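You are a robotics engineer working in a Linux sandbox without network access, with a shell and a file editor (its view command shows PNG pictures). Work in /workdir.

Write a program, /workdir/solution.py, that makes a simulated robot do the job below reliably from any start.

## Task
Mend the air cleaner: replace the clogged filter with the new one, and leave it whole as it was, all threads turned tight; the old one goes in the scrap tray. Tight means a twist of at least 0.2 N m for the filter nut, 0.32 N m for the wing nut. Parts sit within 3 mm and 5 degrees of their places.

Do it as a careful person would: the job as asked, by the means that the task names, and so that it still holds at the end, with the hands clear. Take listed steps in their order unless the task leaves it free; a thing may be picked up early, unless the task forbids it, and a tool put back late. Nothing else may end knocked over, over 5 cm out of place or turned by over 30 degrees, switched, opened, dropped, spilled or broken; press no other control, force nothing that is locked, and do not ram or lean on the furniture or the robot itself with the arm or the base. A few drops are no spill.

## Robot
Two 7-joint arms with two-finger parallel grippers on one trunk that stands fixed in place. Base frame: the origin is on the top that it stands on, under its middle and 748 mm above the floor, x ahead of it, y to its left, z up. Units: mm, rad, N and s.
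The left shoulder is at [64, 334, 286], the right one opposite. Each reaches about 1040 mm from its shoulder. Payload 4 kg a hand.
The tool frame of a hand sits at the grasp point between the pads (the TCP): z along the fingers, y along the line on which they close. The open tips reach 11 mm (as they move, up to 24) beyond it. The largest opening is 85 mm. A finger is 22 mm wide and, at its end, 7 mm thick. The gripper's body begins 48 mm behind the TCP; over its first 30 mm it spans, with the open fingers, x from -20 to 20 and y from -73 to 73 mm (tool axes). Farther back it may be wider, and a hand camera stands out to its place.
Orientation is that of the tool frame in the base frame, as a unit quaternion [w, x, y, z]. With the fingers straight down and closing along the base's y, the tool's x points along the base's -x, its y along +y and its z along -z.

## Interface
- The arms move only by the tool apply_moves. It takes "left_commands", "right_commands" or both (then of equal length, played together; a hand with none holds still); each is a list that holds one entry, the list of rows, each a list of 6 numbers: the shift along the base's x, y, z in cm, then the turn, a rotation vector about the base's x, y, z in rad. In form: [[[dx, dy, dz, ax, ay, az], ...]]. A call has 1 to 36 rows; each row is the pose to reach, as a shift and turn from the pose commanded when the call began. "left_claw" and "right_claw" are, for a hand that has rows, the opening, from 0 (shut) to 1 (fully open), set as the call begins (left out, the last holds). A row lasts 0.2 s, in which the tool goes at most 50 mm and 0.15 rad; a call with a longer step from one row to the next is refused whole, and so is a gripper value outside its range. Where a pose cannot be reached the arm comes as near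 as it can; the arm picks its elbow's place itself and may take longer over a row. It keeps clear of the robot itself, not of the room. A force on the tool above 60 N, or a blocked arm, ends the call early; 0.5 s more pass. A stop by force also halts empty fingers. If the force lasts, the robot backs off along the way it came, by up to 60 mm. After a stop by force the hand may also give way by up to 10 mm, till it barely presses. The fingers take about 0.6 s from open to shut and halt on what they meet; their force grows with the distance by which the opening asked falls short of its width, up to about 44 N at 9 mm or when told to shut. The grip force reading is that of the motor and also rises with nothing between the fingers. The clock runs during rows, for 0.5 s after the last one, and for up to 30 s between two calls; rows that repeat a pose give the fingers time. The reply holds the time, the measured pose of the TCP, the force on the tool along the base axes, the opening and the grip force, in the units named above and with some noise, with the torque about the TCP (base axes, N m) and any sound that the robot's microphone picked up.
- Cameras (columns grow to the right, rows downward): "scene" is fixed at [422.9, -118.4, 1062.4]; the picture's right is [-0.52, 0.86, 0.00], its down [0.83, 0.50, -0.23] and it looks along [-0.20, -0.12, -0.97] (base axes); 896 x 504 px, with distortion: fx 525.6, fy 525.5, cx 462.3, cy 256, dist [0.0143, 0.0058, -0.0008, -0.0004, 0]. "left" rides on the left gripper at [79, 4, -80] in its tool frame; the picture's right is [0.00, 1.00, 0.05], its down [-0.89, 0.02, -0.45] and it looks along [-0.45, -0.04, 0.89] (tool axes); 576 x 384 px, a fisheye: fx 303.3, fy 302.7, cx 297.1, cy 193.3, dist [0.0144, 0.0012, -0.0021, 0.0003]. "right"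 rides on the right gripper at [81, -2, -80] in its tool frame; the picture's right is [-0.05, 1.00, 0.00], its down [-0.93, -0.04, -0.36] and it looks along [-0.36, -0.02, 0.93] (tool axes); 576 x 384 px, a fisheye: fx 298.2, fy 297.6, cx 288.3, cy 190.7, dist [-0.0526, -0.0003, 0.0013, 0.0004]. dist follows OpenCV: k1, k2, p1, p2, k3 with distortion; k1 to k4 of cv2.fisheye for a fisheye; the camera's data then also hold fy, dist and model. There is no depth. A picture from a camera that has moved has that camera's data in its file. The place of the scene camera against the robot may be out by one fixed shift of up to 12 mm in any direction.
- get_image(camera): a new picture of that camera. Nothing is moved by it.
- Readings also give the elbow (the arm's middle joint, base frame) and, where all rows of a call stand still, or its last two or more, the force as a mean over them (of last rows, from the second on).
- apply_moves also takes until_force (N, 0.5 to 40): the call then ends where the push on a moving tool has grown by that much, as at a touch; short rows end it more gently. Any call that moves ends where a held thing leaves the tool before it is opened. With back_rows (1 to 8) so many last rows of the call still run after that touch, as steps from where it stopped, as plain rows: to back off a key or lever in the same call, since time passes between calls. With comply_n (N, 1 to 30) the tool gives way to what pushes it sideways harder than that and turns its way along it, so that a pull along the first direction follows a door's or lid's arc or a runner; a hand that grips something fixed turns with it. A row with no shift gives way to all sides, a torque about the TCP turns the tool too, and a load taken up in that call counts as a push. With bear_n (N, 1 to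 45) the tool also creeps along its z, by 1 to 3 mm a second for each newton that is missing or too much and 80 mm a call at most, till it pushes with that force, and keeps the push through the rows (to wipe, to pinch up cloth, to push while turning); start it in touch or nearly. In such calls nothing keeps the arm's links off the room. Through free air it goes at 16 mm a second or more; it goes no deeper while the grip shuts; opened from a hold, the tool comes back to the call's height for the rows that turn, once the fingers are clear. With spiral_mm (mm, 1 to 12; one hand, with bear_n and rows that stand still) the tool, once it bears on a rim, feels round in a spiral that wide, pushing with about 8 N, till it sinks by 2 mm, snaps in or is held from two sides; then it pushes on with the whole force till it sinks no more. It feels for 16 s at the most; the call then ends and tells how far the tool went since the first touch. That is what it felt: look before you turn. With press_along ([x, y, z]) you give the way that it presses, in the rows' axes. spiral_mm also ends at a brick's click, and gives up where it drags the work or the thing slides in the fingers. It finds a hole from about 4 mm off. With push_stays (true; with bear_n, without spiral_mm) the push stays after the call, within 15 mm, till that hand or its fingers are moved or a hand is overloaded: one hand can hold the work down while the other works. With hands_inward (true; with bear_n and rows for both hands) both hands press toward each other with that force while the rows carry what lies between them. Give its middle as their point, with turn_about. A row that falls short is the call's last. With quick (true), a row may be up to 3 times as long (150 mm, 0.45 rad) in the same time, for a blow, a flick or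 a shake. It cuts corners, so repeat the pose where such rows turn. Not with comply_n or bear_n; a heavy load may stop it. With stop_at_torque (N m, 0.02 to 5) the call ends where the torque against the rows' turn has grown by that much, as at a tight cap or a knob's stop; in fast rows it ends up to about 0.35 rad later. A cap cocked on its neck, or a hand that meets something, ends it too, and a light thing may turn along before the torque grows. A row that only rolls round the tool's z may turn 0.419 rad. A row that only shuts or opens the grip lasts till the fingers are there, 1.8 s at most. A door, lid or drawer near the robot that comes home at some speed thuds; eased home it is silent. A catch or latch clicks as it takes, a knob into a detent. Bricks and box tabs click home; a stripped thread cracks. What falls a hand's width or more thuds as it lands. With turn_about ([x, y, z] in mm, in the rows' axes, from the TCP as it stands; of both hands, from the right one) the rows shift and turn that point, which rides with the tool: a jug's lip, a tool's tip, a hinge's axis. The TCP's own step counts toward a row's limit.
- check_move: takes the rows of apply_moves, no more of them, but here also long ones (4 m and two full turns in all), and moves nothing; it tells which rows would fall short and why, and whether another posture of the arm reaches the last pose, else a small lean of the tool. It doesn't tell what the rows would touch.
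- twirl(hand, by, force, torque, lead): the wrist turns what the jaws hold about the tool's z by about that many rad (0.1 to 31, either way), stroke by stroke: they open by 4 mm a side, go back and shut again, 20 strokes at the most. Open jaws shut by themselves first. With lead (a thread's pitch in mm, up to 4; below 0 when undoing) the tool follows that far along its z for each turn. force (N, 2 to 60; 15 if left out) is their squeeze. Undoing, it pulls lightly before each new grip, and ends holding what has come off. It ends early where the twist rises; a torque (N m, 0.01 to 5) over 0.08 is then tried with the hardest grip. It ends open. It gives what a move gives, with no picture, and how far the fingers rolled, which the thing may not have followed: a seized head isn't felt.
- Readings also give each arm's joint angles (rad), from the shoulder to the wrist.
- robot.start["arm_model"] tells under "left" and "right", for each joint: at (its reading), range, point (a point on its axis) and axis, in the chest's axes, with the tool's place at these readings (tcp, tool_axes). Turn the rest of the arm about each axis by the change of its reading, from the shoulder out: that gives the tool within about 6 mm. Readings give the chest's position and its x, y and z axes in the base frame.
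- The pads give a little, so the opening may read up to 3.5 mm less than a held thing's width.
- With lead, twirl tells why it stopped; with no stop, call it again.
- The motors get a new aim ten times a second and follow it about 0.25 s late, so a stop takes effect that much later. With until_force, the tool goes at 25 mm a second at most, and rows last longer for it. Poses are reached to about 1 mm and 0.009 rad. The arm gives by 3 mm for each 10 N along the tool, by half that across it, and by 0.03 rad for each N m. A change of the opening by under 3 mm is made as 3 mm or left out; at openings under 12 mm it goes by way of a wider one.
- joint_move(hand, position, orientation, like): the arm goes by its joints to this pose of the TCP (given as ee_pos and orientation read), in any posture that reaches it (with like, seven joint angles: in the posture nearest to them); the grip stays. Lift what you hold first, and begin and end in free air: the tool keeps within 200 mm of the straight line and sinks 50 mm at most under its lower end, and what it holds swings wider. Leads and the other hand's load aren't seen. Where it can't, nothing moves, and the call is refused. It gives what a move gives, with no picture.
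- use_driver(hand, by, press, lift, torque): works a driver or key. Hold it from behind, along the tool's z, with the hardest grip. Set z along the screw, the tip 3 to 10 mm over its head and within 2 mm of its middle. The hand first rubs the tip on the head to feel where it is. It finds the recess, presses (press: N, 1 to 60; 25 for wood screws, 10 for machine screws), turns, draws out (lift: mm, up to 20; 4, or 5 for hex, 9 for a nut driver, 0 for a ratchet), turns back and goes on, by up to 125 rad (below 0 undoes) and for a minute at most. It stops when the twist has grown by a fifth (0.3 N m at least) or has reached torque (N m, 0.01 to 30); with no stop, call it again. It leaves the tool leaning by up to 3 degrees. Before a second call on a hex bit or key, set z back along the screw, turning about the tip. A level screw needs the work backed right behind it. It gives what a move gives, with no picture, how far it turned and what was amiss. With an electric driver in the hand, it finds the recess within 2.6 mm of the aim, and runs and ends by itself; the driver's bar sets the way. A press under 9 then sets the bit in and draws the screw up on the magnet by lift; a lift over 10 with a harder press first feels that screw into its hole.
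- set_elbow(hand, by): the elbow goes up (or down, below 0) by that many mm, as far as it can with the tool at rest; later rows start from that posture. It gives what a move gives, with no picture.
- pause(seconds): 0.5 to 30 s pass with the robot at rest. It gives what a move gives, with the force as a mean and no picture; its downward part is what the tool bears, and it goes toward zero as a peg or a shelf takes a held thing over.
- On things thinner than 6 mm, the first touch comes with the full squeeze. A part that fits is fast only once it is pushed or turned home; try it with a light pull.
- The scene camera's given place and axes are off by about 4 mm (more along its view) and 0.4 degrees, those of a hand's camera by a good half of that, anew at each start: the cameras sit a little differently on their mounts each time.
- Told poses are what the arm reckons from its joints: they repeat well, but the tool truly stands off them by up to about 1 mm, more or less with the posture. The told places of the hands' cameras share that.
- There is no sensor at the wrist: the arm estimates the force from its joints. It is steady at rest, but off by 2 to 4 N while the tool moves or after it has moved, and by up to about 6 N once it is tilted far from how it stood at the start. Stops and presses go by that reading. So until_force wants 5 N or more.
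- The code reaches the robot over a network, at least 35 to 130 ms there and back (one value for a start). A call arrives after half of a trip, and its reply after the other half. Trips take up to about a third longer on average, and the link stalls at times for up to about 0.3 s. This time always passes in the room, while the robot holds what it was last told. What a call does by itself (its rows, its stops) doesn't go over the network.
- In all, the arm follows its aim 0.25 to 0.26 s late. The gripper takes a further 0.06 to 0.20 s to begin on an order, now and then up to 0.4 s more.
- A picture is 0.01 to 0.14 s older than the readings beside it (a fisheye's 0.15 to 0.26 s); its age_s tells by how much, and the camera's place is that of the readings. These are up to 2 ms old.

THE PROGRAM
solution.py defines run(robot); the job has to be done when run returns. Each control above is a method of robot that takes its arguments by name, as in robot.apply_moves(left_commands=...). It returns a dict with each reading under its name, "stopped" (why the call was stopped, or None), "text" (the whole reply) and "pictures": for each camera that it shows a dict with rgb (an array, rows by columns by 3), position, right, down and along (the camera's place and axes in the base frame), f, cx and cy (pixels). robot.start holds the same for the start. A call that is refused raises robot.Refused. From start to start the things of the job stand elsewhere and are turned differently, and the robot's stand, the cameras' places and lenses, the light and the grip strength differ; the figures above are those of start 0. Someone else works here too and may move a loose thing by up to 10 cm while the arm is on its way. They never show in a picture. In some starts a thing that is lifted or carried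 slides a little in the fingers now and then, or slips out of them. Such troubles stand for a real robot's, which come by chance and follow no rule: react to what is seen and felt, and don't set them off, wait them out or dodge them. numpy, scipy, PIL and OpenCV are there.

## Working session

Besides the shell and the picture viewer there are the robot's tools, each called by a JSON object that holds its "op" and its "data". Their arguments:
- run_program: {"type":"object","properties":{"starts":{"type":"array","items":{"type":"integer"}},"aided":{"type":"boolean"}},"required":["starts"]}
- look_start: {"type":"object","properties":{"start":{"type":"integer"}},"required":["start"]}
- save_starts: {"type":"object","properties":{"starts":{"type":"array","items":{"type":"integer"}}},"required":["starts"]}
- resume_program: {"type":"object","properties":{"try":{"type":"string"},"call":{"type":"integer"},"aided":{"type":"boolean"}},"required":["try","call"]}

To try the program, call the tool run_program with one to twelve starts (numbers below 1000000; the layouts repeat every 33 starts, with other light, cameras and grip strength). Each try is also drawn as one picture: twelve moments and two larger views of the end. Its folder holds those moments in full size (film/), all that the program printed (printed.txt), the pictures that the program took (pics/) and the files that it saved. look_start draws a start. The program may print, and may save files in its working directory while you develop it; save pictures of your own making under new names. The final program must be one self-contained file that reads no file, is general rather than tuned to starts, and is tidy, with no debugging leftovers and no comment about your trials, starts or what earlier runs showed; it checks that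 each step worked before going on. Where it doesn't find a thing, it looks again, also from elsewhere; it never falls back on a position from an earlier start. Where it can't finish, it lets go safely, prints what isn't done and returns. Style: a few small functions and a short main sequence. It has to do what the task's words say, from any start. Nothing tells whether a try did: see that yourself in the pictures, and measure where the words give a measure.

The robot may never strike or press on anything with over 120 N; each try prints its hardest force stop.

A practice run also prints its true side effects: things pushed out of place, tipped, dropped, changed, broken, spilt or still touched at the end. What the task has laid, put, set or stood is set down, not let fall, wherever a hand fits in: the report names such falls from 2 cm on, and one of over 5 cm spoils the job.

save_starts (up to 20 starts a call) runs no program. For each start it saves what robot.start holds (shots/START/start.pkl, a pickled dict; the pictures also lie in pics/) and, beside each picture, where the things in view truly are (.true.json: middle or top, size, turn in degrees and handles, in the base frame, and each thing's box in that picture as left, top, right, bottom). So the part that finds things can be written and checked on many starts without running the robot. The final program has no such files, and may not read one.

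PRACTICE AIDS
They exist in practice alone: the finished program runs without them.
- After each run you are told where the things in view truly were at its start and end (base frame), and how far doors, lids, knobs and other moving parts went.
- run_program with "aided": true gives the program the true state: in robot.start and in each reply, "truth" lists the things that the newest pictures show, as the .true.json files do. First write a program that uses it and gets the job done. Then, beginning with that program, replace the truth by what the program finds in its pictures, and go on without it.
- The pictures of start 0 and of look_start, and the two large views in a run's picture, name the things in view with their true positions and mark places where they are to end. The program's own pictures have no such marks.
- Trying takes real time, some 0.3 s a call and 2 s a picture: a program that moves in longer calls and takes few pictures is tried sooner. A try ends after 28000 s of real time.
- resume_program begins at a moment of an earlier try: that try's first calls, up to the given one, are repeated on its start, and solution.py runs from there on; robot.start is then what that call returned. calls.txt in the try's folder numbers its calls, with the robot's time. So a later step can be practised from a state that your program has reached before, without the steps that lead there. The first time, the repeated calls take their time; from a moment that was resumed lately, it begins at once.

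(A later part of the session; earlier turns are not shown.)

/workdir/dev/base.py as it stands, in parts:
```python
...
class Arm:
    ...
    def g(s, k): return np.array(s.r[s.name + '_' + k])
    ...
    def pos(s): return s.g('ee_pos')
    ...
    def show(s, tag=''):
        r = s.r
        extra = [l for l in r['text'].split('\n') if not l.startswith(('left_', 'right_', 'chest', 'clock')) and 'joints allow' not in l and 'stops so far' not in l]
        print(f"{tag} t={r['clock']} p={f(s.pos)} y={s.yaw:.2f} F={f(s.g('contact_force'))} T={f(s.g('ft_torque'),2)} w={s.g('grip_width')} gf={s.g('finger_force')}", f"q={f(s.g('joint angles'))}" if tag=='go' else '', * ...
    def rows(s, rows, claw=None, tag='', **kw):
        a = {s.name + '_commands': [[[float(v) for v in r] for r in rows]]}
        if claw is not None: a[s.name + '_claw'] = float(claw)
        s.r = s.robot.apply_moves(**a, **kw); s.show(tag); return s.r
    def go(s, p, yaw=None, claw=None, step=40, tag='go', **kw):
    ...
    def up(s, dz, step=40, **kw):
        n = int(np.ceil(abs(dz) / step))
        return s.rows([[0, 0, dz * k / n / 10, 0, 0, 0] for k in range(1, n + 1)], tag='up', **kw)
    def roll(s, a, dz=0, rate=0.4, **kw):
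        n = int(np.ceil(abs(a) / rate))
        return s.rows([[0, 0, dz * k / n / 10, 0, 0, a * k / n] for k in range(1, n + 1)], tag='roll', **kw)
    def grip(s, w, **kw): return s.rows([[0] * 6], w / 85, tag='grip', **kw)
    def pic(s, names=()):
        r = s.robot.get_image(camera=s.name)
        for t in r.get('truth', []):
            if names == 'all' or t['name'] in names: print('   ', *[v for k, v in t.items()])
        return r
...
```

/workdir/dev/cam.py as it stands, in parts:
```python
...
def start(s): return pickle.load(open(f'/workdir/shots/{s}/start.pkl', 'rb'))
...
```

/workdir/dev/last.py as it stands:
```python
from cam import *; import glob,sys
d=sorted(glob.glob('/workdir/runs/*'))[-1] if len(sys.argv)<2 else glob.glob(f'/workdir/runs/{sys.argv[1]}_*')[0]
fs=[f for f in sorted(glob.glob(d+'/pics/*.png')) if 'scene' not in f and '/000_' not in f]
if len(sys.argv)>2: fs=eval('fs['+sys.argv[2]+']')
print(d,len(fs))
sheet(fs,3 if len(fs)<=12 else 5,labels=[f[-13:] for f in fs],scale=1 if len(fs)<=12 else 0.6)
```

```bash
cd /workdir; cat dev/base.py > solution.py; cat >> solution.py <<'EOF'
def run(robot):
    a = Arm(robot, 'right')
    N = ['filter nut']; O=['clogged filter']; F=['new filter']
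    c = np.array([151.95, -53.4])
    print(a.g('elbow'))
    a.roll(-2.5); a.show('go'); print(a.g('elbow'))
    a.r = robot.set_elbow(hand='right', by=300); a.show('go'); print(a.g('elbow'))
    for off in (1.5, 3, 5):
        a.go([c[0]+off, c[1], 180])
        a.up(-20, step=3, until_force=8)
        a.pic(N)
        a.up(180 - a.pos[2], step=10)
    a.up(20)
    a.go([260, -170, 200], 0.7)
    a.go([260, -170, 32], step=20)
    a.up(-16, step=2, until_force=6)
    a.grip(45)
    a.up(25); a.pic(N)
    a.up(150)
    a.go([*c, 190], 1.2, claw=0.85)
    a.go([*c, 109], step=20)
    a.pic(O)
    a.grip(0)
    a.up(115, step=20); a.pic(O)
    a.go([307, -319, 200], 0.2)
    a.go([307, -319, 76], step=20)
    a.up(-20, step=2, until_force=6)
    a.grip(70); a.up(130); a.pic(O)
    a.go([260, -100, 210], 0.8)
    a.go([104, 94, 210], 0.8, claw=0.85)
    a.go([104, 94, 100], step=20); a.pic(F)
    a.go([104, 94, 62], step=20); a.grip(0); a.pic(F)
    a.up(165, step=30)
    a.go([c[0], c[1], 225], 1.2); a.pic(F)
    for off in (6, 3, 0):
        a.go([c[0]+off, c[1], 222])
        a.up(-120, step=5, until_force=8)
        a.pic(F)
        if off: a.up(222 - a.pos[2], step=20)
    a.grip(70); a.up(90); a.pic(F)
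EOF
```

```text
(no output)
```

{"op": "resume_program", "data": {"try": "008_start15", "call": 132, "aided": true}}

```text
start 15: the program ran to its end; ended at 372 s after 58 calls; force stops 0; side effects: none; picture: runs/009_start15/film.png
truly, at the start (base frame, mm): new filter middle [104.0, 94.0, 26.0], turned 52.0 degrees; filter cover middle [152.0, -53.0, 90.0], turned -86.0 degrees; wing nut middle [152.0, -53.0, 146.0], turned 64.0 degrees; cleaner scrap top [307.0, -319.0, 1.0], turned -102.0 degrees; leaflet middle [464.0, 48.0, 139.0], turned -84.0 degrees; scrap tray middle [307.0, -319.0, 15.0], turned -102.0 degrees
truly, at the end (base frame, mm): new filter middle [152.0, -53.0, 73.0], turned 75.0 degrees; filter cover middle [258.0, 62.0, 43.0], turned 16.0 degrees; filter nut middle [260.0, -169.0, 5.0], turned -15.0 degrees; wing nut middle [285.0, -82.0, 6.0], turned -10.0 degrees; clogged filter middle [307.0, -318.0, 30.0], turned -143.0 degrees; cleaner scrap top [307.0, -319.0, 1.0], turned -102.0 degrees; leaflet middle [464.0, 48.0, 139.0], turned -84.0 degrees; scrap tray middle [307.0, -319.0, 15.0], turned -102.0 degrees
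 F=-2.6 -1.0 -0.5 T=0.16 -0.51 -0.06 w=73.7 gf=0.1 q=1.2 0.6 -0.3 1.9 0.3 0.7 -0.9
    new filter [104.0, 94.0, 26.0] [55.0, 55.0, 59.0] 52.0 0 [-3.0, 56.0]
go t=344.6 p=104.0 93.3 61.9 y=0.80 F=-2.2 -1.1 1.1 T=0.14 -0.38 0.13 w=73.7 gf=0.1 q=1.3 0.6 -0.3 1.9 0.3 0.6 -0.9
grip t=346.4 p=104.0 93.2 62.2 y=0.80 F=-1.5 -1.1 1.0 T=0.13 -0.27 0.09 w=54.0 gf=59.1 
    new filter [104.0, 94.0, 26.0] [55.0, 55.0, 59.0] 52.0 0 [-3.0, 56.0]
up t=349.0 p=103.7 93.8 226.4 y=0.80 F=-1.0 -1.0 1.2 T=0.14 -0.18 0.04 w=54.0 gf=59.0 
go t=350.6 p=151.7 -53.9 225.2 y=1.19 F=-2.3 -1.0 0.5 T=0.13 -0.37 -0.11 w=54.0 gf=58.9 q=0.7 0.1 -0.5 2.1 0.1 1.0 -0.1
    new filter [152.0, -53.0, 189.0] [55.0, 55.0, 59.0] 74.0 1 [160.0, 219.0]
go t=351.7 p=158.0 -53.2 221.7 y=1.19 F=-3.0 -0.4 0.1 T=-0.06 -0.52 0.00 w=54.0 gf=58.6 q=0.7 0.1 -0.5 2.1 0.1 1.0 -0.1
up t=355.4 p=157.6 -53.1 155.2 y=1.19 F=-2.5 -0.8 0.9 T=0.05 -0.34 -0.10 w=54.0 gf=58.8  stopped in row 15 (right hand): the force on the tool changed by as much as was asked; the commanded pose now lies on the row's line, as far along as the tool got
    new filter [157.0, -53.0, 119.0] [55.0, 55.0, 59.0] 74.0 0 [90.0, 149.0]
up t=356.9 p=157.7 -53.3 222.1 y=1.19 F=-3.2 0.1 -0.1 T=-0.07 -0.48 -0.11 w=54.0 gf=57.8 
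go t=357.7 p=155.5 -53.5 221.8 y=1.19 F=-1.8 -0.1 0.6 T=-0.08 -0.34 -0.18 w=54.0 gf=58.5 q=0.7 0.1 -0.5 2.1 0.1 1.0 -0.1
up t=361.4 p=155.0 -53.0 154.0 y=1.19 F=-1.4 1.1 0.9 T=-0.30 -0.17 0.09 w=54.0 gf=59.0  stopped in row 16 (right hand): the force on the tool changed by as much as was asked; the commanded pose now lies on the row's line, as far along as the tool got
    new filter [155.0, -53.0, 118.0] [55.0, 55.0, 59.0] 74.0 0 [89.0, 148.0]
up t=363.0 p=155.3 -53.5 221.7 y=1.19 F=-1.8 -0.3 -1.3 T=0.03 -0.35 -0.07 w=54.0 gf=59.4 
go t=363.8 p=152.1 -52.5 222.1 y=1.19 F=-0.5 -1.1 -1.3 T=0.14 -0.10 -0.02 w=54.0 gf=58.2 q=0.7 0.1 -0.5 2.1 0.1 1.0 -0.1
up t=369.3 p=151.9 -52.9 109.4 y=1.19 F=-0.4 -0.6 0.5 T=0.06 -0.02 0.12 w=54.0 gf=58.4  stopped in row 24 (right hand): the force on the tool changed by as much as was asked; the commanded pose now lies on the row's line, as far along as the tool got
    new filter [152.0, -53.0, 73.0] [55.0, 55.0, 59.0] 74.0 0 [44.0, 103.0]
grip t=370.4 p=151.9 -52.9 109.3 y=1.19 F=-0.3 -0.3 0.2 T=0.04 -0.05 0.11 w=70.3 gf=0.0 
up t=371.6 p=151.4 -53.4 200.0 y=1.19 F=-2.0 -1.0 -0.4 T=0.21 -0.27 -0.21 w=70.7 gf=0.0 
    new filter [152.0, -53.0, 73.0] [55.0, 55.0, 59.0] 75.0 0 [44.0, 103.0]
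```

```bash
cd /workdir; head -40 runs/009_start15/printed.txt | cut -c1-170; tail -1 runs/009_start15/calls.txt; cd dev; python3 last.py 009 2:14
```

```text
[ 354.1 -281.1  583. ]
roll t=296.3 p=151.9 -53.4 194.0 y=1.25 F=-2.5 0.2 0.2 T=0.00 -0.30 -0.06 w=25.8 gf=59.3 
go t=296.3 p=151.9 -53.4 194.0 y=1.25 F=-2.5 0.2 0.2 T=0.00 -0.30 -0.06 w=25.8 gf=59.3 q=0.9 0.1 -0.4 2.1 0.1 0.9 -0.1
[ 101.1 -289.8  702.8]
go t=297.2 p=151.6 -53.3 193.9 y=1.25 F=-2.0 0.2 0.5 T=0.00 -0.19 -0.09 w=25.8 gf=58.7 q=0.9 0.1 -0.4 2.1 0.1 0.9 -0.1 right hand out of reach, approached as far as the a
[ 102.  -289.8  702.9]
go t=298.1 p=153.1 -53.9 179.3 y=1.25 F=-0.5 -1.3 -1.1 T=0.16 -0.08 0.11 w=25.8 gf=59.1 q=0.9 0.2 -0.4 2.2 0.1 0.8 -0.1
up t=300.1 p=153.3 -53.3 159.9 y=1.25 F=-3.0 -0.9 -0.6 T=0.00 -0.46 0.16 w=25.8 gf=58.5 
    filter nut [153.0, -53.0, 142.0] [26.0, 26.0, 16.0] 17.0 0 [134.0, 150.0]
up t=301.4 p=153.4 -53.5 179.8 y=1.25 F=-2.2 0.9 -0.5 T=-0.21 -0.36 -0.14 w=25.8 gf=58.2 
go t=302.2 p=155.4 -53.5 180.5 y=1.25 F=-1.7 -0.4 -1.2 T=-0.09 -0.31 -0.12 w=25.8 gf=58.8 q=0.9 0.2 -0.4 2.2 0.1 0.8 -0.1
up t=304.2 p=153.5 -53.7 160.2 y=1.25 F=-6.3 -0.3 1.2 T=0.09 -0.25 0.21 w=25.8 gf=59.2 
    filter nut [153.0, -54.0, 142.0] [26.0, 26.0, 16.0] 17.0 1 [134.0, 150.0]
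up t=305.3 p=154.6 -54.3 179.9 y=1.25 F=-2.7 0.6 0.2 T=-0.08 -0.52 -0.17 w=25.8 gf=58.8 
go t=306.1 p=157.1 -53.2 180.0 y=1.25 F=-1.6 -1.0 -1.9 T=0.05 -0.30 -0.05 w=25.8 gf=58.4 q=0.9 0.2 -0.4 2.1 0.1 0.8 -0.1
up t=307.8 p=157.2 -52.5 171.5 y=1.25 F=-1.2 -0.4 1.7 T=-0.06 -0.32 0.17 w=25.8 gf=58.0  stopped in row 5 (right hand): the force on the tool changed by as much as was as
    filter nut [157.0, -52.0, 153.0] [26.0, 26.0, 16.0] 17.0 0 [145.0, 161.0]
up t=308.8 p=157.2 -52.9 179.5 y=1.25 F=-2.0 -0.9 -0.8 T=0.11 -0.30 -0.23 w=25.8 gf=59.1 
up t=309.6 p=156.8 -52.9 200.2 y=1.25 F=-2.1 -0.9 -1.1 T=0.03 -0.46 -0.18 w=25.8 gf=59.4 
go t=311.3 p=260.3 -170.4 200.1 y=0.70 F=-0.9 -0.1 -0.9 T=-0.01 -0.09 -0.02 w=25.8 gf=58.1 q=0.5 0.0 -0.2 2.2 0.0 0.9 0.0
go t=313.7 p=259.5 -169.6 31.5 y=0.70 F=-1.7 -0.3 -0.1 T=-0.10 -0.25 0.14 w=25.8 gf=58.8 q=0.6 0.5 -0.1 2.5 0.1 0.2 -0.1
up t=315.6 p=260.3 -169.4 22.9 y=0.70 F=-2.0 -1.3 0.5 T=0.18 -0.39 0.15 w=25.8 gf=59.1  stopped in row 7 (right hand): the force on the tool changed by as much as was ask
grip t=316.7 p=260.3 -169.4 22.9 y=0.70 F=-2.1 -1.2 0.1 T=0.20 -0.38 0.14 w=44.8 gf=0.1 
up t=317.5 p=260.5 -169.7 48.3 y=0.70 F=-1.5 -0.5 0.3 T=0.10 -0.42 -0.22 w=44.8 gf=0.0 
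    filter nut [260.0, -169.0, 5.0] [26.0, 26.0, 16.0] -15.0 0 [-3.0, 13.0]
up t=319.0 p=259.5 -170.0 197.7 y=0.70 F=-1.7 -0.3 -0.2 T=0.05 -0.27 -0.10 w=44.8 gf=0.1 
go t=321.2 p=153.3 -52.5 190.5 y=1.20 F=-2.0 0.4 0.1 T=-0.12 -0.40 0.02 w=73.0 gf=0.0 q=0.8 0.2 -0.5 2.1 0.1 0.9 -0.2
go t=322.8 p=151.7 -54.0 108.4 y=1.20 F=-0.9 0.6 0.5 T=-0.10 -0.18 0.04 w=73.0 gf=0.0 q=0.9 0.3 -0.4 2.3 0.2 0.6 -0.3
    clogged filter [152.0, -53.0, 73.0] [55.0, 55.0, 59.0] -86.0 0 [44.0, 103.0]
grip t=325.3 p=151.8 -53.2 109.0 y=1.20 F=-1.3 -1.8 1.5 T=0.13 -0.39 -0.02 w=54.3 gf=58.9 
up t=327.2 p=151.3 -53.7 224.3 y=1.20 F=-1.8 -0.5 -1.0 T=-0.04 -0.25 -0.15 w=54.3 gf=59.1 
    clogged filter [151.0, -53.0, 189.0] [55.0, 55.0, 59.0] -86.0 0 [159.0, 218.0]
go t=329.6 p=307.1 -319.5 199.1 y=0.20 F=-1.8 0.2 0.4 T=-0.10 -0.26 0.11 w=54.3 gf=58.7 q=0.2 0.0 0.1 2.2 0.0 0.9 0.2
go t=331.6 p=306.8 -318.7 76.2 y=0.21 F=-1.4 -1.5 -0.9 T=0.17 -0.18 0.11 w=54.3 gf=58.8 q=0.1 0.3 0.1 2.5 -0.1 0.3 0.3
up t=333.6 p=306.7 -318.5 66.2 y=0.21 F=-2.1 -1.7 0.7 T=0.26 -0.29 0.21 w=54.3 gf=58.3  stopped in row 7 (right hand): the force on the tool changed by as much as was ask
grip t=334.9 p=306.7 -318.6 66.2 y=0.21 F=-2.0 -1.8 0.0 T=0.26 -0.33 0.21 w=70.7 gf=0.1 
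up t=336.3 p=307.0 -317.8 196.4 y=0.21 F=-1.2 -0.6 0.1 T=0.08 -0.19 -0.21 w=70.7 gf=0.1 
    clogged filter [307.0, -318.0, 30.0] [55.0, 55.0, 59.0] -143.0 0 [1.0, 60.0]
go t=338.9 p=260.5 -101.4 209.9 y=0.80 F=-1.2 -0.1 0.0 T=-0.11 -0.29 0.03 w=70.7 gf=0.0 q=0.6 0.1 -0.2 2.1 0.0 0.9 -0.1
go t=340.9 p=103.2 94.5 209.4 y=0.80 F=-2.0 1.0 0.2 T=-0.17 -0.46 -0.04 w=73.7 gf=0.1 q=1.2 0.4 -0.4 1.7 0.2 1.1 -0.8
190 371.8 s get_image
/workdir/runs/009_start15 12
```

View /workdir/pics/z.png

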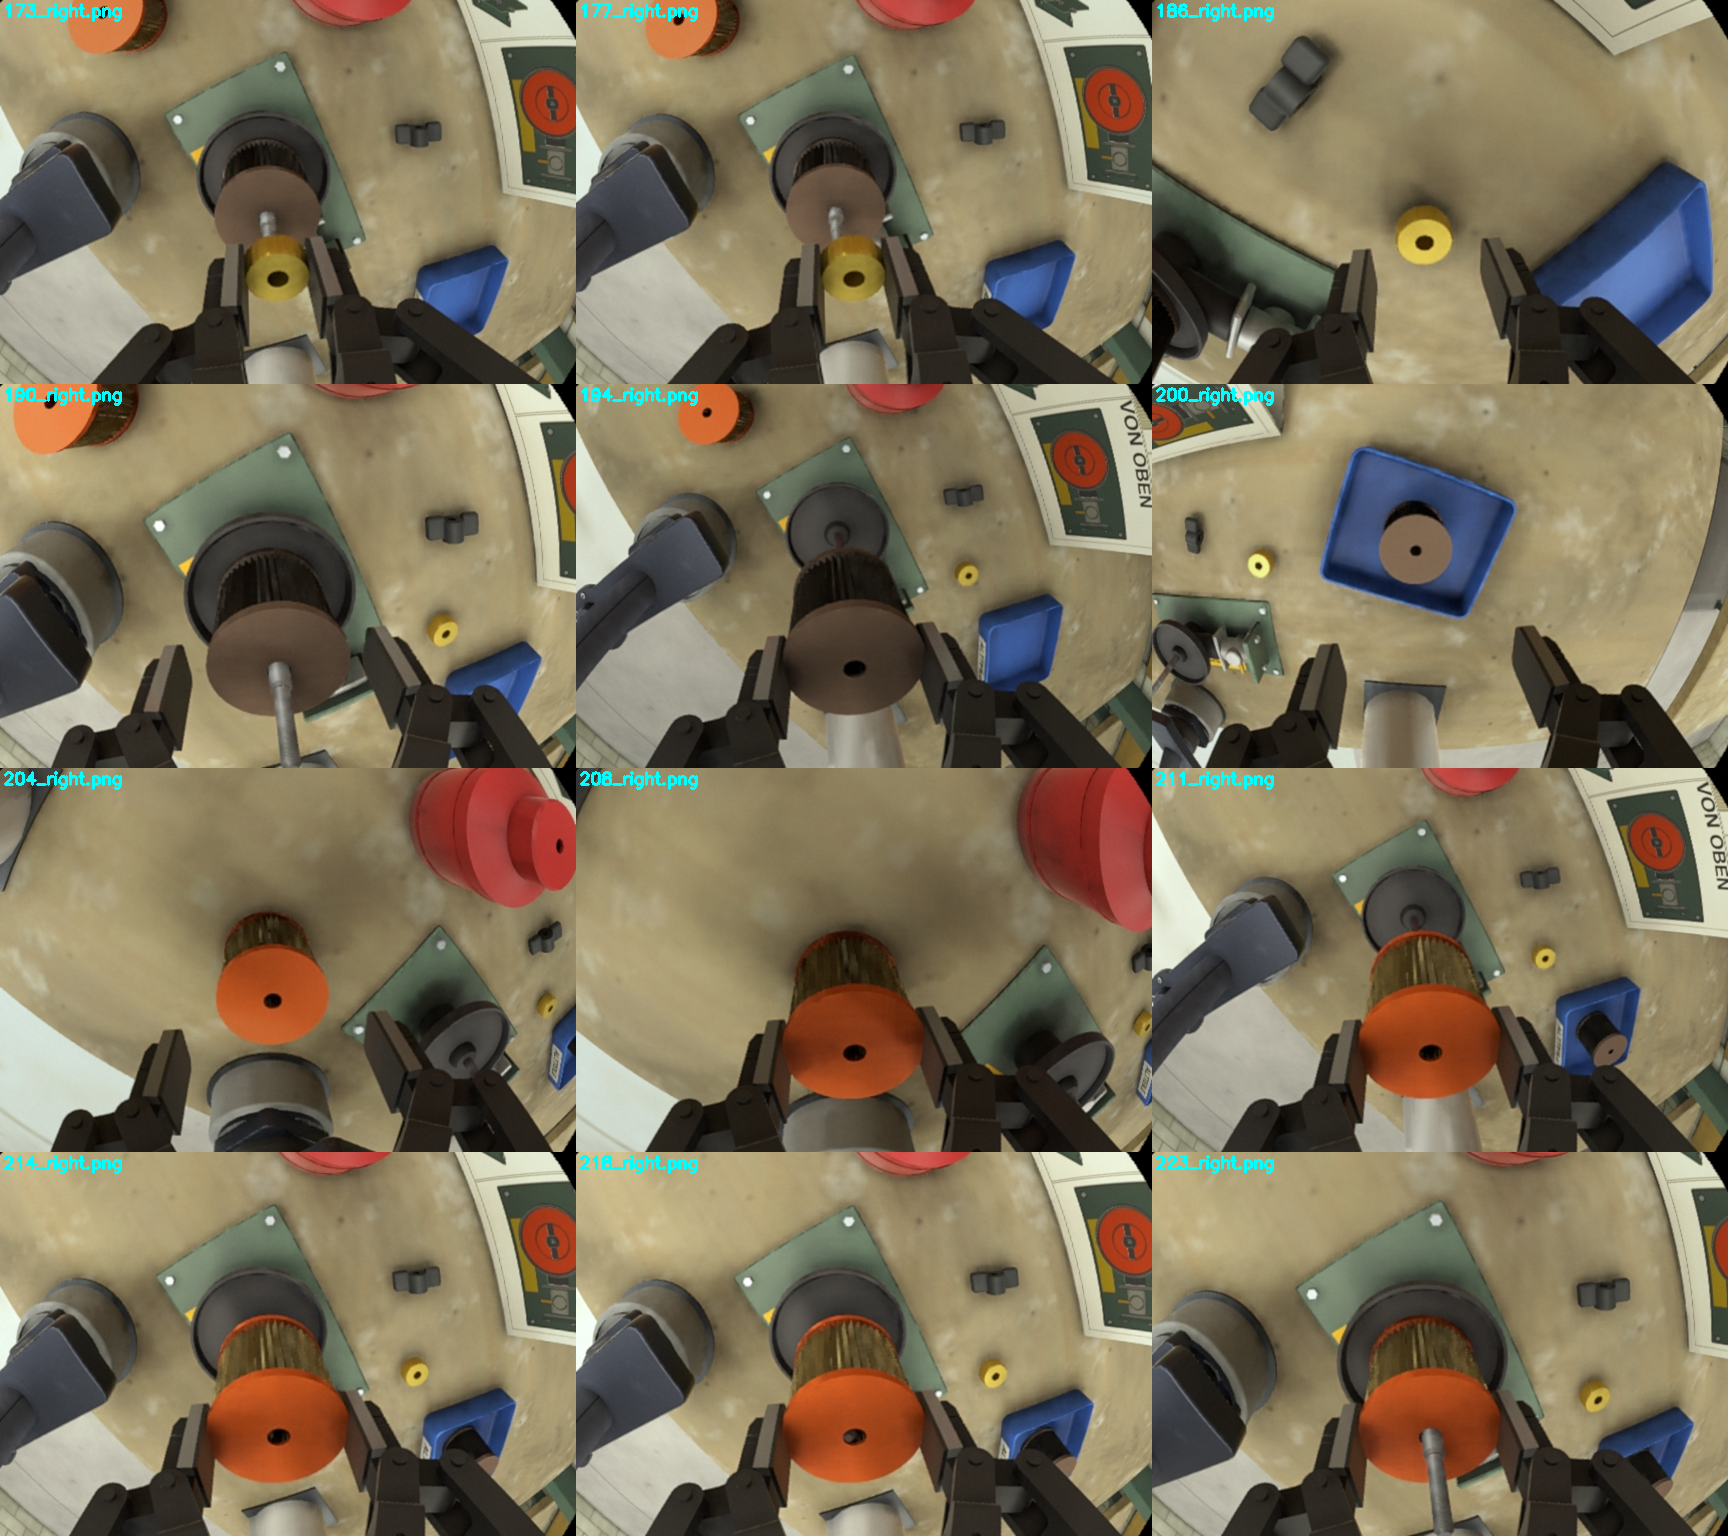

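```bash
cd /workdir; cat dev/base.py > solution.py; cat >> solution.py <<'EOF'
def run(robot):
    a = Arm(robot, 'right')
    N = ['filter nut']; O=['clogged filter']; F=['new filter']
    c = np.array([151.95, -53.4])
    a.go([260, -169.4, 200], 0.7, claw=0.5)
    a.go([260, -169.4, 23], step=25)
    a.grip(0); a.up(170)
    a.go([*c, 185], 1.25); a.roll(1.6); a.show('go')
    a.go([*c, 180])
    a.up(-60, step=5, until_force=7); a.pic(N)
    Z=[0]*6
    for i in range(18):
        r=a.rows([[0,0,-0.05*k/8,0,0,-0.4*k] for k in range(1,9)], tag='turn', stop_at_torque=0.3)
        if r['stopped']: break
        a.rows([Z,Z]+[[0,0,0,0,0,0.4*k] for k in range(1,9)], claw=0.42, tag='back')
        if i%4==0: a.pic(N)
        a.grip(0)
    print(r['stopped'])
    a.pic(N)
    for i in range(10):
        a.rows([[0,0,0,0,0,-0.08]]*2, tag='bit')
        if i%3==0: a.pic(N)
    a.grip(40); a.up(80); a.pic(N+F)
EOF
```

```text
(no output)
```

{"op": "resume_program", "data": {"try": "009_start15", "call": 190, "aided": true}}

```text
start 15: the program ran to its end; ended at 497 s after 67 calls; force stops 0; side effects: none; picture: runs/010_start15/film.png
truly, at the start (base frame, mm): new filter middle [104.0, 94.0, 26.0], turned 52.0 degrees; filter cover middle [152.0, -53.0, 90.0], turned -86.0 degrees; wing nut middle [152.0, -53.0, 146.0], turned 64.0 degrees; cleaner scrap top [307.0, -319.0, 1.0], turned -102.0 degrees; leaflet middle [464.0, 48.0, 139.0], turned -84.0 degrees; scrap tray middle [307.0, -319.0, 15.0], turned -102.0 degrees
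truly, at the end (base frame, mm): new filter middle [152.0, -53.0, 73.0], turned 74.0 degrees; filter cover middle [258.0, 62.0, 43.0], turned 16.0 degrees; filter nut middle [152.0, -53.0, 110.0], turned -7.0 degrees; wing nut middle [285.0, -82.0, 6.0], turned -10.0 degrees; clogged filter middle [307.0, -318.0, 30.0], turned -143.0 degrees; cleaner scrap top [307.0, -319.0, 1.0], turned -102.0 degrees; leaflet middle [464.0, 48.0, 139.0], turned -84.0 degrees; scrap tray middle [307.0, -319.0, 15.0], turned -102.0 degrees
=0.27 -0.54 -0.03 w=25.8 gf=58.9 
turn t=468.4 p=153.1 -53.9 132.6 y=-0.35 F=5.3 -0.5 -0.3 T=-0.17 -0.12 0.04 w=25.8 gf=58.9 
back t=472.3 p=150.7 -53.9 132.8 y=2.85 F=-0.7 -0.6 0.0 T=0.04 -0.21 0.07 w=35.7 gf=0.0 
grip t=473.3 p=150.8 -53.4 133.0 y=2.85 F=-0.9 2.1 0.0 T=0.07 -0.23 -0.14 w=25.8 gf=58.7 
turn t=477.7 p=153.1 -53.8 132.3 y=-0.35 F=3.1 1.1 -0.6 T=-0.12 -0.19 0.00 w=25.8 gf=58.1 
back t=481.6 p=150.3 -54.0 132.1 y=2.85 F=-0.8 -0.2 0.0 T=0.01 -0.24 0.00 w=36.1 gf=0.0 
grip t=482.8 p=150.4 -53.1 132.1 y=2.85 F=-0.1 1.8 1.3 T=0.13 -0.17 -0.02 w=25.8 gf=58.7 
turn t=484.5 p=151.9 -52.8 132.2 y=1.66 F=-2.0 -4.0 5.2 T=0.18 -0.16 -0.04 w=25.5 gf=58.8  stopped in row 5 (right hand): the torque grew by the amount asked; the commanded pose is now the measured one
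stopped in row 5 (right hand): the torque grew by the amount asked; the commanded pose is now the measured one
    filter nut [152.0, -53.0, 110.0] [26.0, 26.0, 16.0] 17.0 0 [103.0, 118.0]
bit t=485.6 p=151.9 -52.7 132.1 y=1.59 F=-1.9 -2.0 1.6 T=-0.14 -0.81 0.22 w=25.5 gf=58.8 
    filter nut [152.0, -53.0, 110.0] [26.0, 26.0, 16.0] 13.0 0 [103.0, 118.0]
bit t=486.7 p=151.9 -52.5 132.1 y=1.52 F=-0.8 -4.1 0.3 T=0.13 -0.60 0.41 w=25.5 gf=58.1 
bit t=487.7 p=151.8 -52.2 132.3 y=1.44 F=-1.5 -3.1 1.6 T=-0.24 -0.37 0.72 w=25.5 gf=58.5 
bit t=488.7 p=152.0 -52.1 132.3 y=1.37 F=-4.1 -1.1 0.9 T=-0.07 -0.89 0.76 w=25.5 gf=58.8 
    filter nut [152.0, -53.0, 110.0] [26.0, 26.0, 16.0] 4.0 0 [103.0, 118.0]
bit t=489.9 p=152.1 -52.0 132.3 y=1.28 F=-1.3 0.9 -0.4 T=-0.37 -0.86 0.33 w=25.5 gf=59.3 
bit t=491.0 p=152.2 -51.9 132.2 y=1.21 F=1.8 0.9 0.6 T=-0.23 -0.79 0.53 w=25.5 gf=59.1 
bit t=492.0 p=152.4 -52.0 131.9 y=1.13 F=2.3 -0.2 -0.8 T=-0.40 -0.76 0.74 w=25.8 gf=58.8 
    filter nut [152.0, -53.0, 110.0] [26.0, 26.0, 16.0] -6.0 0 [103.0, 118.0]
bit t=493.1 p=152.7 -51.7 131.8 y=1.05 F=3.3 1.2 0.4 T=-0.49 -0.60 0.52 w=25.8 gf=58.5 
bit t=494.2 p=153.3 -51.7 131.8 y=0.96 F=1.5 -1.1 0.2 T=0.05 -0.37 0.78 w=26.2 gf=58.6 
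bit t=495.2 p=153.2 -52.1 131.7 y=0.88 F=2.9 0.6 0.5 T=-0.38 -0.56 0.29 w=26.2 gf=58.7 
    filter nut [152.0, -53.0, 110.0] [26.0, 26.0, 16.0] -7.0 0 [103.0, 118.0]
grip t=496.3 p=152.0 -51.9 132.2 y=0.86 F=-1.0 0.8 0.5 T=-0.09 -0.19 -0.06 w=39.9 gf=0.1 
up t=497.3 p=151.4 -52.2 212.0 y=0.86 F=-1.1 -1.1 0.1 T=0.08 -0.12 -0.10 w=39.9 gf=0.2 
    new filter [152.0, -53.0, 73.0] [55.0, 55.0, 59.0] 74.0 0 [44.0, 103.0]
    filter nut [152.0, -53.0, 110.0] [26.0, 26.0, 16.0] -7.0 0 [103.0, 118.0]
```

```bash
cd /workdir; head -34 runs/010_start15/printed.txt | tail -30| cut -c1-200; tail -1 runs/010_start15/calls.txt
```

```text
go t=381.0 p=151.6 -53.2 184.7 y=1.26 F=-0.9 1.5 -1.0 T=-0.24 -0.21 -0.03 w=25.8 gf=58.9 q=0.7 0.2 -0.6 2.1 0.1 0.9 -0.1
roll t=382.7 p=153.8 -52.5 185.1 y=2.85 F=-1.5 -0.8 -1.1 T=-0.01 -0.31 -0.01 w=25.8 gf=58.9 
go t=382.7 p=153.8 -52.5 185.1 y=2.85 F=-1.5 -0.8 -1.1 T=-0.01 -0.31 -0.01 w=25.8 gf=58.9 q=0.2 0.8 -1.7 2.1 0.8 1.2 0.6
go t=383.5 p=150.6 -53.4 179.6 y=2.85 F=-1.0 0.3 -0.3 T=-0.03 -0.20 0.14 w=25.8 gf=59.2 q=0.2 0.8 -1.7 2.1 0.8 1.2 0.6
up t=386.1 p=149.9 -53.1 138.1 y=2.85 F=-2.6 1.5 -0.2 T=-0.03 -0.46 -0.04 w=25.5 gf=59.3  stopped in row 10 (right hand): the force on the tool changed by as much as was asked; the commanded pose now 
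    filter nut [152.0, -55.0, 120.0] [26.0, 26.0, 16.0] 115.0 0 [112.0, 128.0]
turn t=389.6 p=153.4 -54.3 135.8 y=-0.35 F=2.9 -0.2 -5.9 T=-0.15 -0.49 -0.01 w=25.5 gf=58.4 
back t=393.4 p=151.3 -53.4 138.6 y=2.85 F=-0.9 0.7 0.7 T=-0.18 -0.19 -0.10 w=35.7 gf=0.1 
    filter nut [152.0, -53.0, 117.0] [26.0, 26.0, 16.0] -68.0 0 [110.0, 125.0]
grip t=395.5 p=150.8 -53.2 137.5 y=2.85 F=-1.4 3.4 1.0 T=-0.05 -0.30 0.02 w=25.8 gf=58.1 
turn t=398.3 p=153.1 -53.8 137.2 y=-0.35 F=5.0 -0.7 -0.2 T=-0.12 -0.38 -0.04 w=25.8 gf=58.2 
back t=402.3 p=150.1 -53.9 137.3 y=2.85 F=-1.9 -0.7 0.0 T=0.10 -0.29 -0.03 w=36.1 gf=0.0 
grip t=403.5 p=150.1 -53.1 137.6 y=2.85 F=-1.4 3.7 -0.4 T=-0.03 -0.36 -0.05 w=25.8 gf=58.8 
turn t=406.3 p=153.2 -54.1 136.9 y=-0.35 F=6.2 -2.7 2.0 T=-0.04 0.08 -0.08 w=25.8 gf=58.6 
back t=410.1 p=150.7 -54.2 136.7 y=2.85 F=-3.3 0.0 -0.1 T=-0.03 -0.57 0.00 w=36.1 gf=0.1 
grip t=411.3 p=150.7 -53.2 136.2 y=2.85 F=-0.2 0.9 1.1 T=0.26 -0.28 0.02 w=26.2 gf=58.8 
turn t=414.1 p=153.0 -53.8 135.7 y=-0.34 F=3.6 -0.3 -1.0 T=-0.22 -0.49 -0.02 w=26.2 gf=58.8 
back t=418.1 p=151.0 -54.0 135.9 y=2.85 F=-2.0 0.6 -0.2 T=-0.10 -0.39 0.03 w=36.1 gf=0.1 
grip t=419.3 p=150.6 -53.3 135.8 y=2.85 F=-1.4 2.0 0.4 T=0.12 -0.44 0.10 w=26.2 gf=59.1 
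turn t=422.1 p=153.3 -53.9 135.2 y=-0.35 F=4.1 -1.4 0.4 T=-0.09 -0.47 0.09 w=26.2 gf=58.4 
back t=426.0 p=150.5 -53.6 135.1 y=2.85 F=-1.5 0.2 0.8 T=-0.02 -0.28 0.06 w=36.1 gf=0.2 
    filter nut [152.0, -53.0, 115.0] [26.0, 26.0, 16.0] -82.0 0 [107.0, 123.0]
grip t=427.4 p=150.9 -53.2 135.5 y=2.85 F=-1.1 2.1 0.0 T=0.09 -0.32 -0.02 w=25.8 gf=58.7 
turn t=430.1 p=152.6 -53.9 135.1 y=-0.35 F=1.8 -0.2 0.0 T=-0.10 -0.45 -0.03 w=25.8 gf=59.0 
back t=433.9 p=150.9 -54.1 135.0 y=2.86 F=-1.4 -0.3 1.1 T=-0.01 -0.19 0.09 w=36.1 gf=0.1 
grip t=435.1 p=151.0 -53.2 134.8 y=2.85 F=-0.4 0.9 2.4 T=0.15 -0.38 -0.04 w=25.8 gf=58.7 
turn t=437.8 p=152.8 -53.9 134.5 y=-0.35 F=5.7 -0.3 0.4 T=-0.21 -0.26 -0.02 w=25.8 gf=58.7 
back t=441.6 p=151.0 -53.9 134.4 y=2.86 F=-0.5 -0.4 0.7 T=-0.06 -0.16 0.02 w=35.7 gf=0.1 
grip t=442.8 p=151.2 -53.3 134.6 y=2.85 F=1.8 2.0 0.9 T=0.05 -0.11 0.02 w=25.5 gf=58.9 
turn t=445.6 p=152.5 -53.6 134.0 y=-0.35 F=2.4 1.5 -0.4 T=-0.20 -0.26 0.05 w=25.5 gf=59.0 
257 497.4 s get_image
```

```bash
cd /workdir; cat > dev/motion1.py <<'EOF'
import numpy as np
from scipy.spatial.transform import Rotation
def f(v, n=1): return ' '.join(f'{x:.{n}f}' for x in v)
def wrap(a, p=2*np.pi): return (a + p/2) % p - p/2
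def attitude(yaw, lean=0.0): return Rotation.from_euler('ZYX', [yaw, lean, np.pi])
class Arm:
    def __init__(s, robot, side):
        s.robot, s.side, s.reply = robot, side, robot.start
        m = robot.start['arm_model'][side]
        s.foot = np.array(m['point'][0][:2]); s.sign = m['axis'][0][2]
        s.aim, s.aim_turn = s.pose, s.turn
    def read(s, k): return np.array(s.reply[f'{s.side}_{k}'])
    @property
    def turn(s): return Rotation.from_quat(np.roll(s.read('orientation'), -1))
    def polar(s, p):
        d = p[:2] - s.foot; return np.hypot(*d), np.arctan2(d[1], d[0])
    @property
    def pose(s):
        p = s.read('ee_pos'); yaw, lean, _ = s.turn.as_euler('ZYX')
        rough = s.polar(p)[1] + s.sign * s.read('joint angles')[6]
        return np.r_[p, rough + wrap(yaw - rough), lean]
    def show(s, tag=''):
        r = s.reply
        extra = [l for l in r['text'].split('\n') if not l.startswith(('left_', 'right_', 'chest', 'clock')) and 'joints allow' not in l]
        print(f"{s.side[0]} {tag} t={r['clock']} p={f(s.pose[:3])} y={s.pose[3]:.2f} e={f(s.pose[:3]-s.aim[:3])} q={f(s.read('joint angles'))}", *extra)
    def rows(s, poses):
        out = []
        for p in poses:
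            v = (attitude(*p[3:]) * s.aim_turn.inv()).as_rotvec()
            if abs(v[2] - (p[3] - s.aim[3])) > np.pi: v *= 1 - 2*np.pi / np.linalg.norm(v)
            out.append(np.r_[(p[:3] - s.aim[:3]) / 10, v].tolist())
        return {s.side + '_commands': [out]}
    def play(s, poses, **kw):
        for i in range(0, len(poses), 36):
            part = poses[i:i+36]
            s.reply = s.robot.apply_moves(**s.rows(part), **kw)
            s.aim, s.aim_turn = np.array(part[-1]), attitude(*part[-1][3:])
            s.show()
            if s.reply['stopped'] or 'out of reach' in s.reply['text']:
                s.aim, s.aim_turn = s.pose, s.turn; raise RuntimeError('short')
    def line(s, to, step=20, rate=0.14, **kw):
        to = np.array(to, float); d = to - s.aim
        n = int(max(np.linalg.norm(d[:3]) / step, np.linalg.norm(d[3:]) / rate)) + 1
        s.play(np.linspace(s.aim, to, n + 1)[1:], **kw)
    def arc(s, to):
        to = np.array(to, float)
        a, b = np.r_[s.polar(s.aim), s.aim[2:]], np.r_[s.polar(to), to[2:]]
        d = b - a
        n = int(max(np.linalg.norm([d[0], d[1]*max(a[0], b[0]), d[2]]) / 40, np.linalg.norm(d[3:]) / 0.14, abs(d[1]) / 0.14)) + 1
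        P = np.linspace(a, b, n + 1)[1:]
        P[:, :2] = s.foot + P[:, :1] * np.c_[np.cos(P[:, 1]), np.sin(P[:, 1])]
        s.play(P)
    def pic(s): return s.robot.get_image(camera=s.side)
EOF
cat dev/motion1.py > solution.py; cat >> solution.py <<'EOF'
def run(robot):
    T = {t['name']: t for t in robot.start['truth']}
    arms = [Arm(robot, s) for s in ('left', 'right')]
    c = np.array(T['wing nut']['centre'])
    main = min(arms, key=lambda a: abs(a.polar(c)[0] - 470)); other = arms[1 - arms.index(main)]
    try:
        for a in sorted(arms, key=lambda a: a.aim[1] * a.sign):
            a.arc([300, -420 * a.sign, 400, 0, 0]); a.pic()
        other.arc([300, -130 * other.sign, 400, 0, 0]); other.pic()
        other.arc([200, -700 * other.sign, 400, -1.2 * other.sign, 0])
        robot.get_image(camera='scene')
        main.arc([300, -130 * main.sign, 400, 0, 0]); main.pic()
        az = main.polar(c)[1]
        main.arc([*c[:2], 270, 0, 0]); main.pic()
        main.line([*c[:2], 200, 0, 0]); main.pic()
        main.line([*c[:2], 200, 0.7 * main.sign, 0], rate=0.24); main.pic()
        main.line([*c[:2], 200, -0.7 * main.sign, 0], rate=0.24); main.pic()
        for z in (160, 130):
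          res = []
          for tw in np.arange(-2.4, 2.5, 0.4):
            r = robot.check_move(**main.rows([np.r_[c[:2], z, main.aim[3], 0], np.r_[c[:2], z, (main.aim[3] + az + tw) / 2, 0], np.r_[c[:2], z, az + tw, 0]]))
            res.append('x' if 'short' in r['text'] else '.')
            if 'short' in r['text']: bad = r
          print(z, ''.join(res), bad if 'x' in res else '')
    except RuntimeError as e:
        print(e)
EOF
```

```text
(no output)
```

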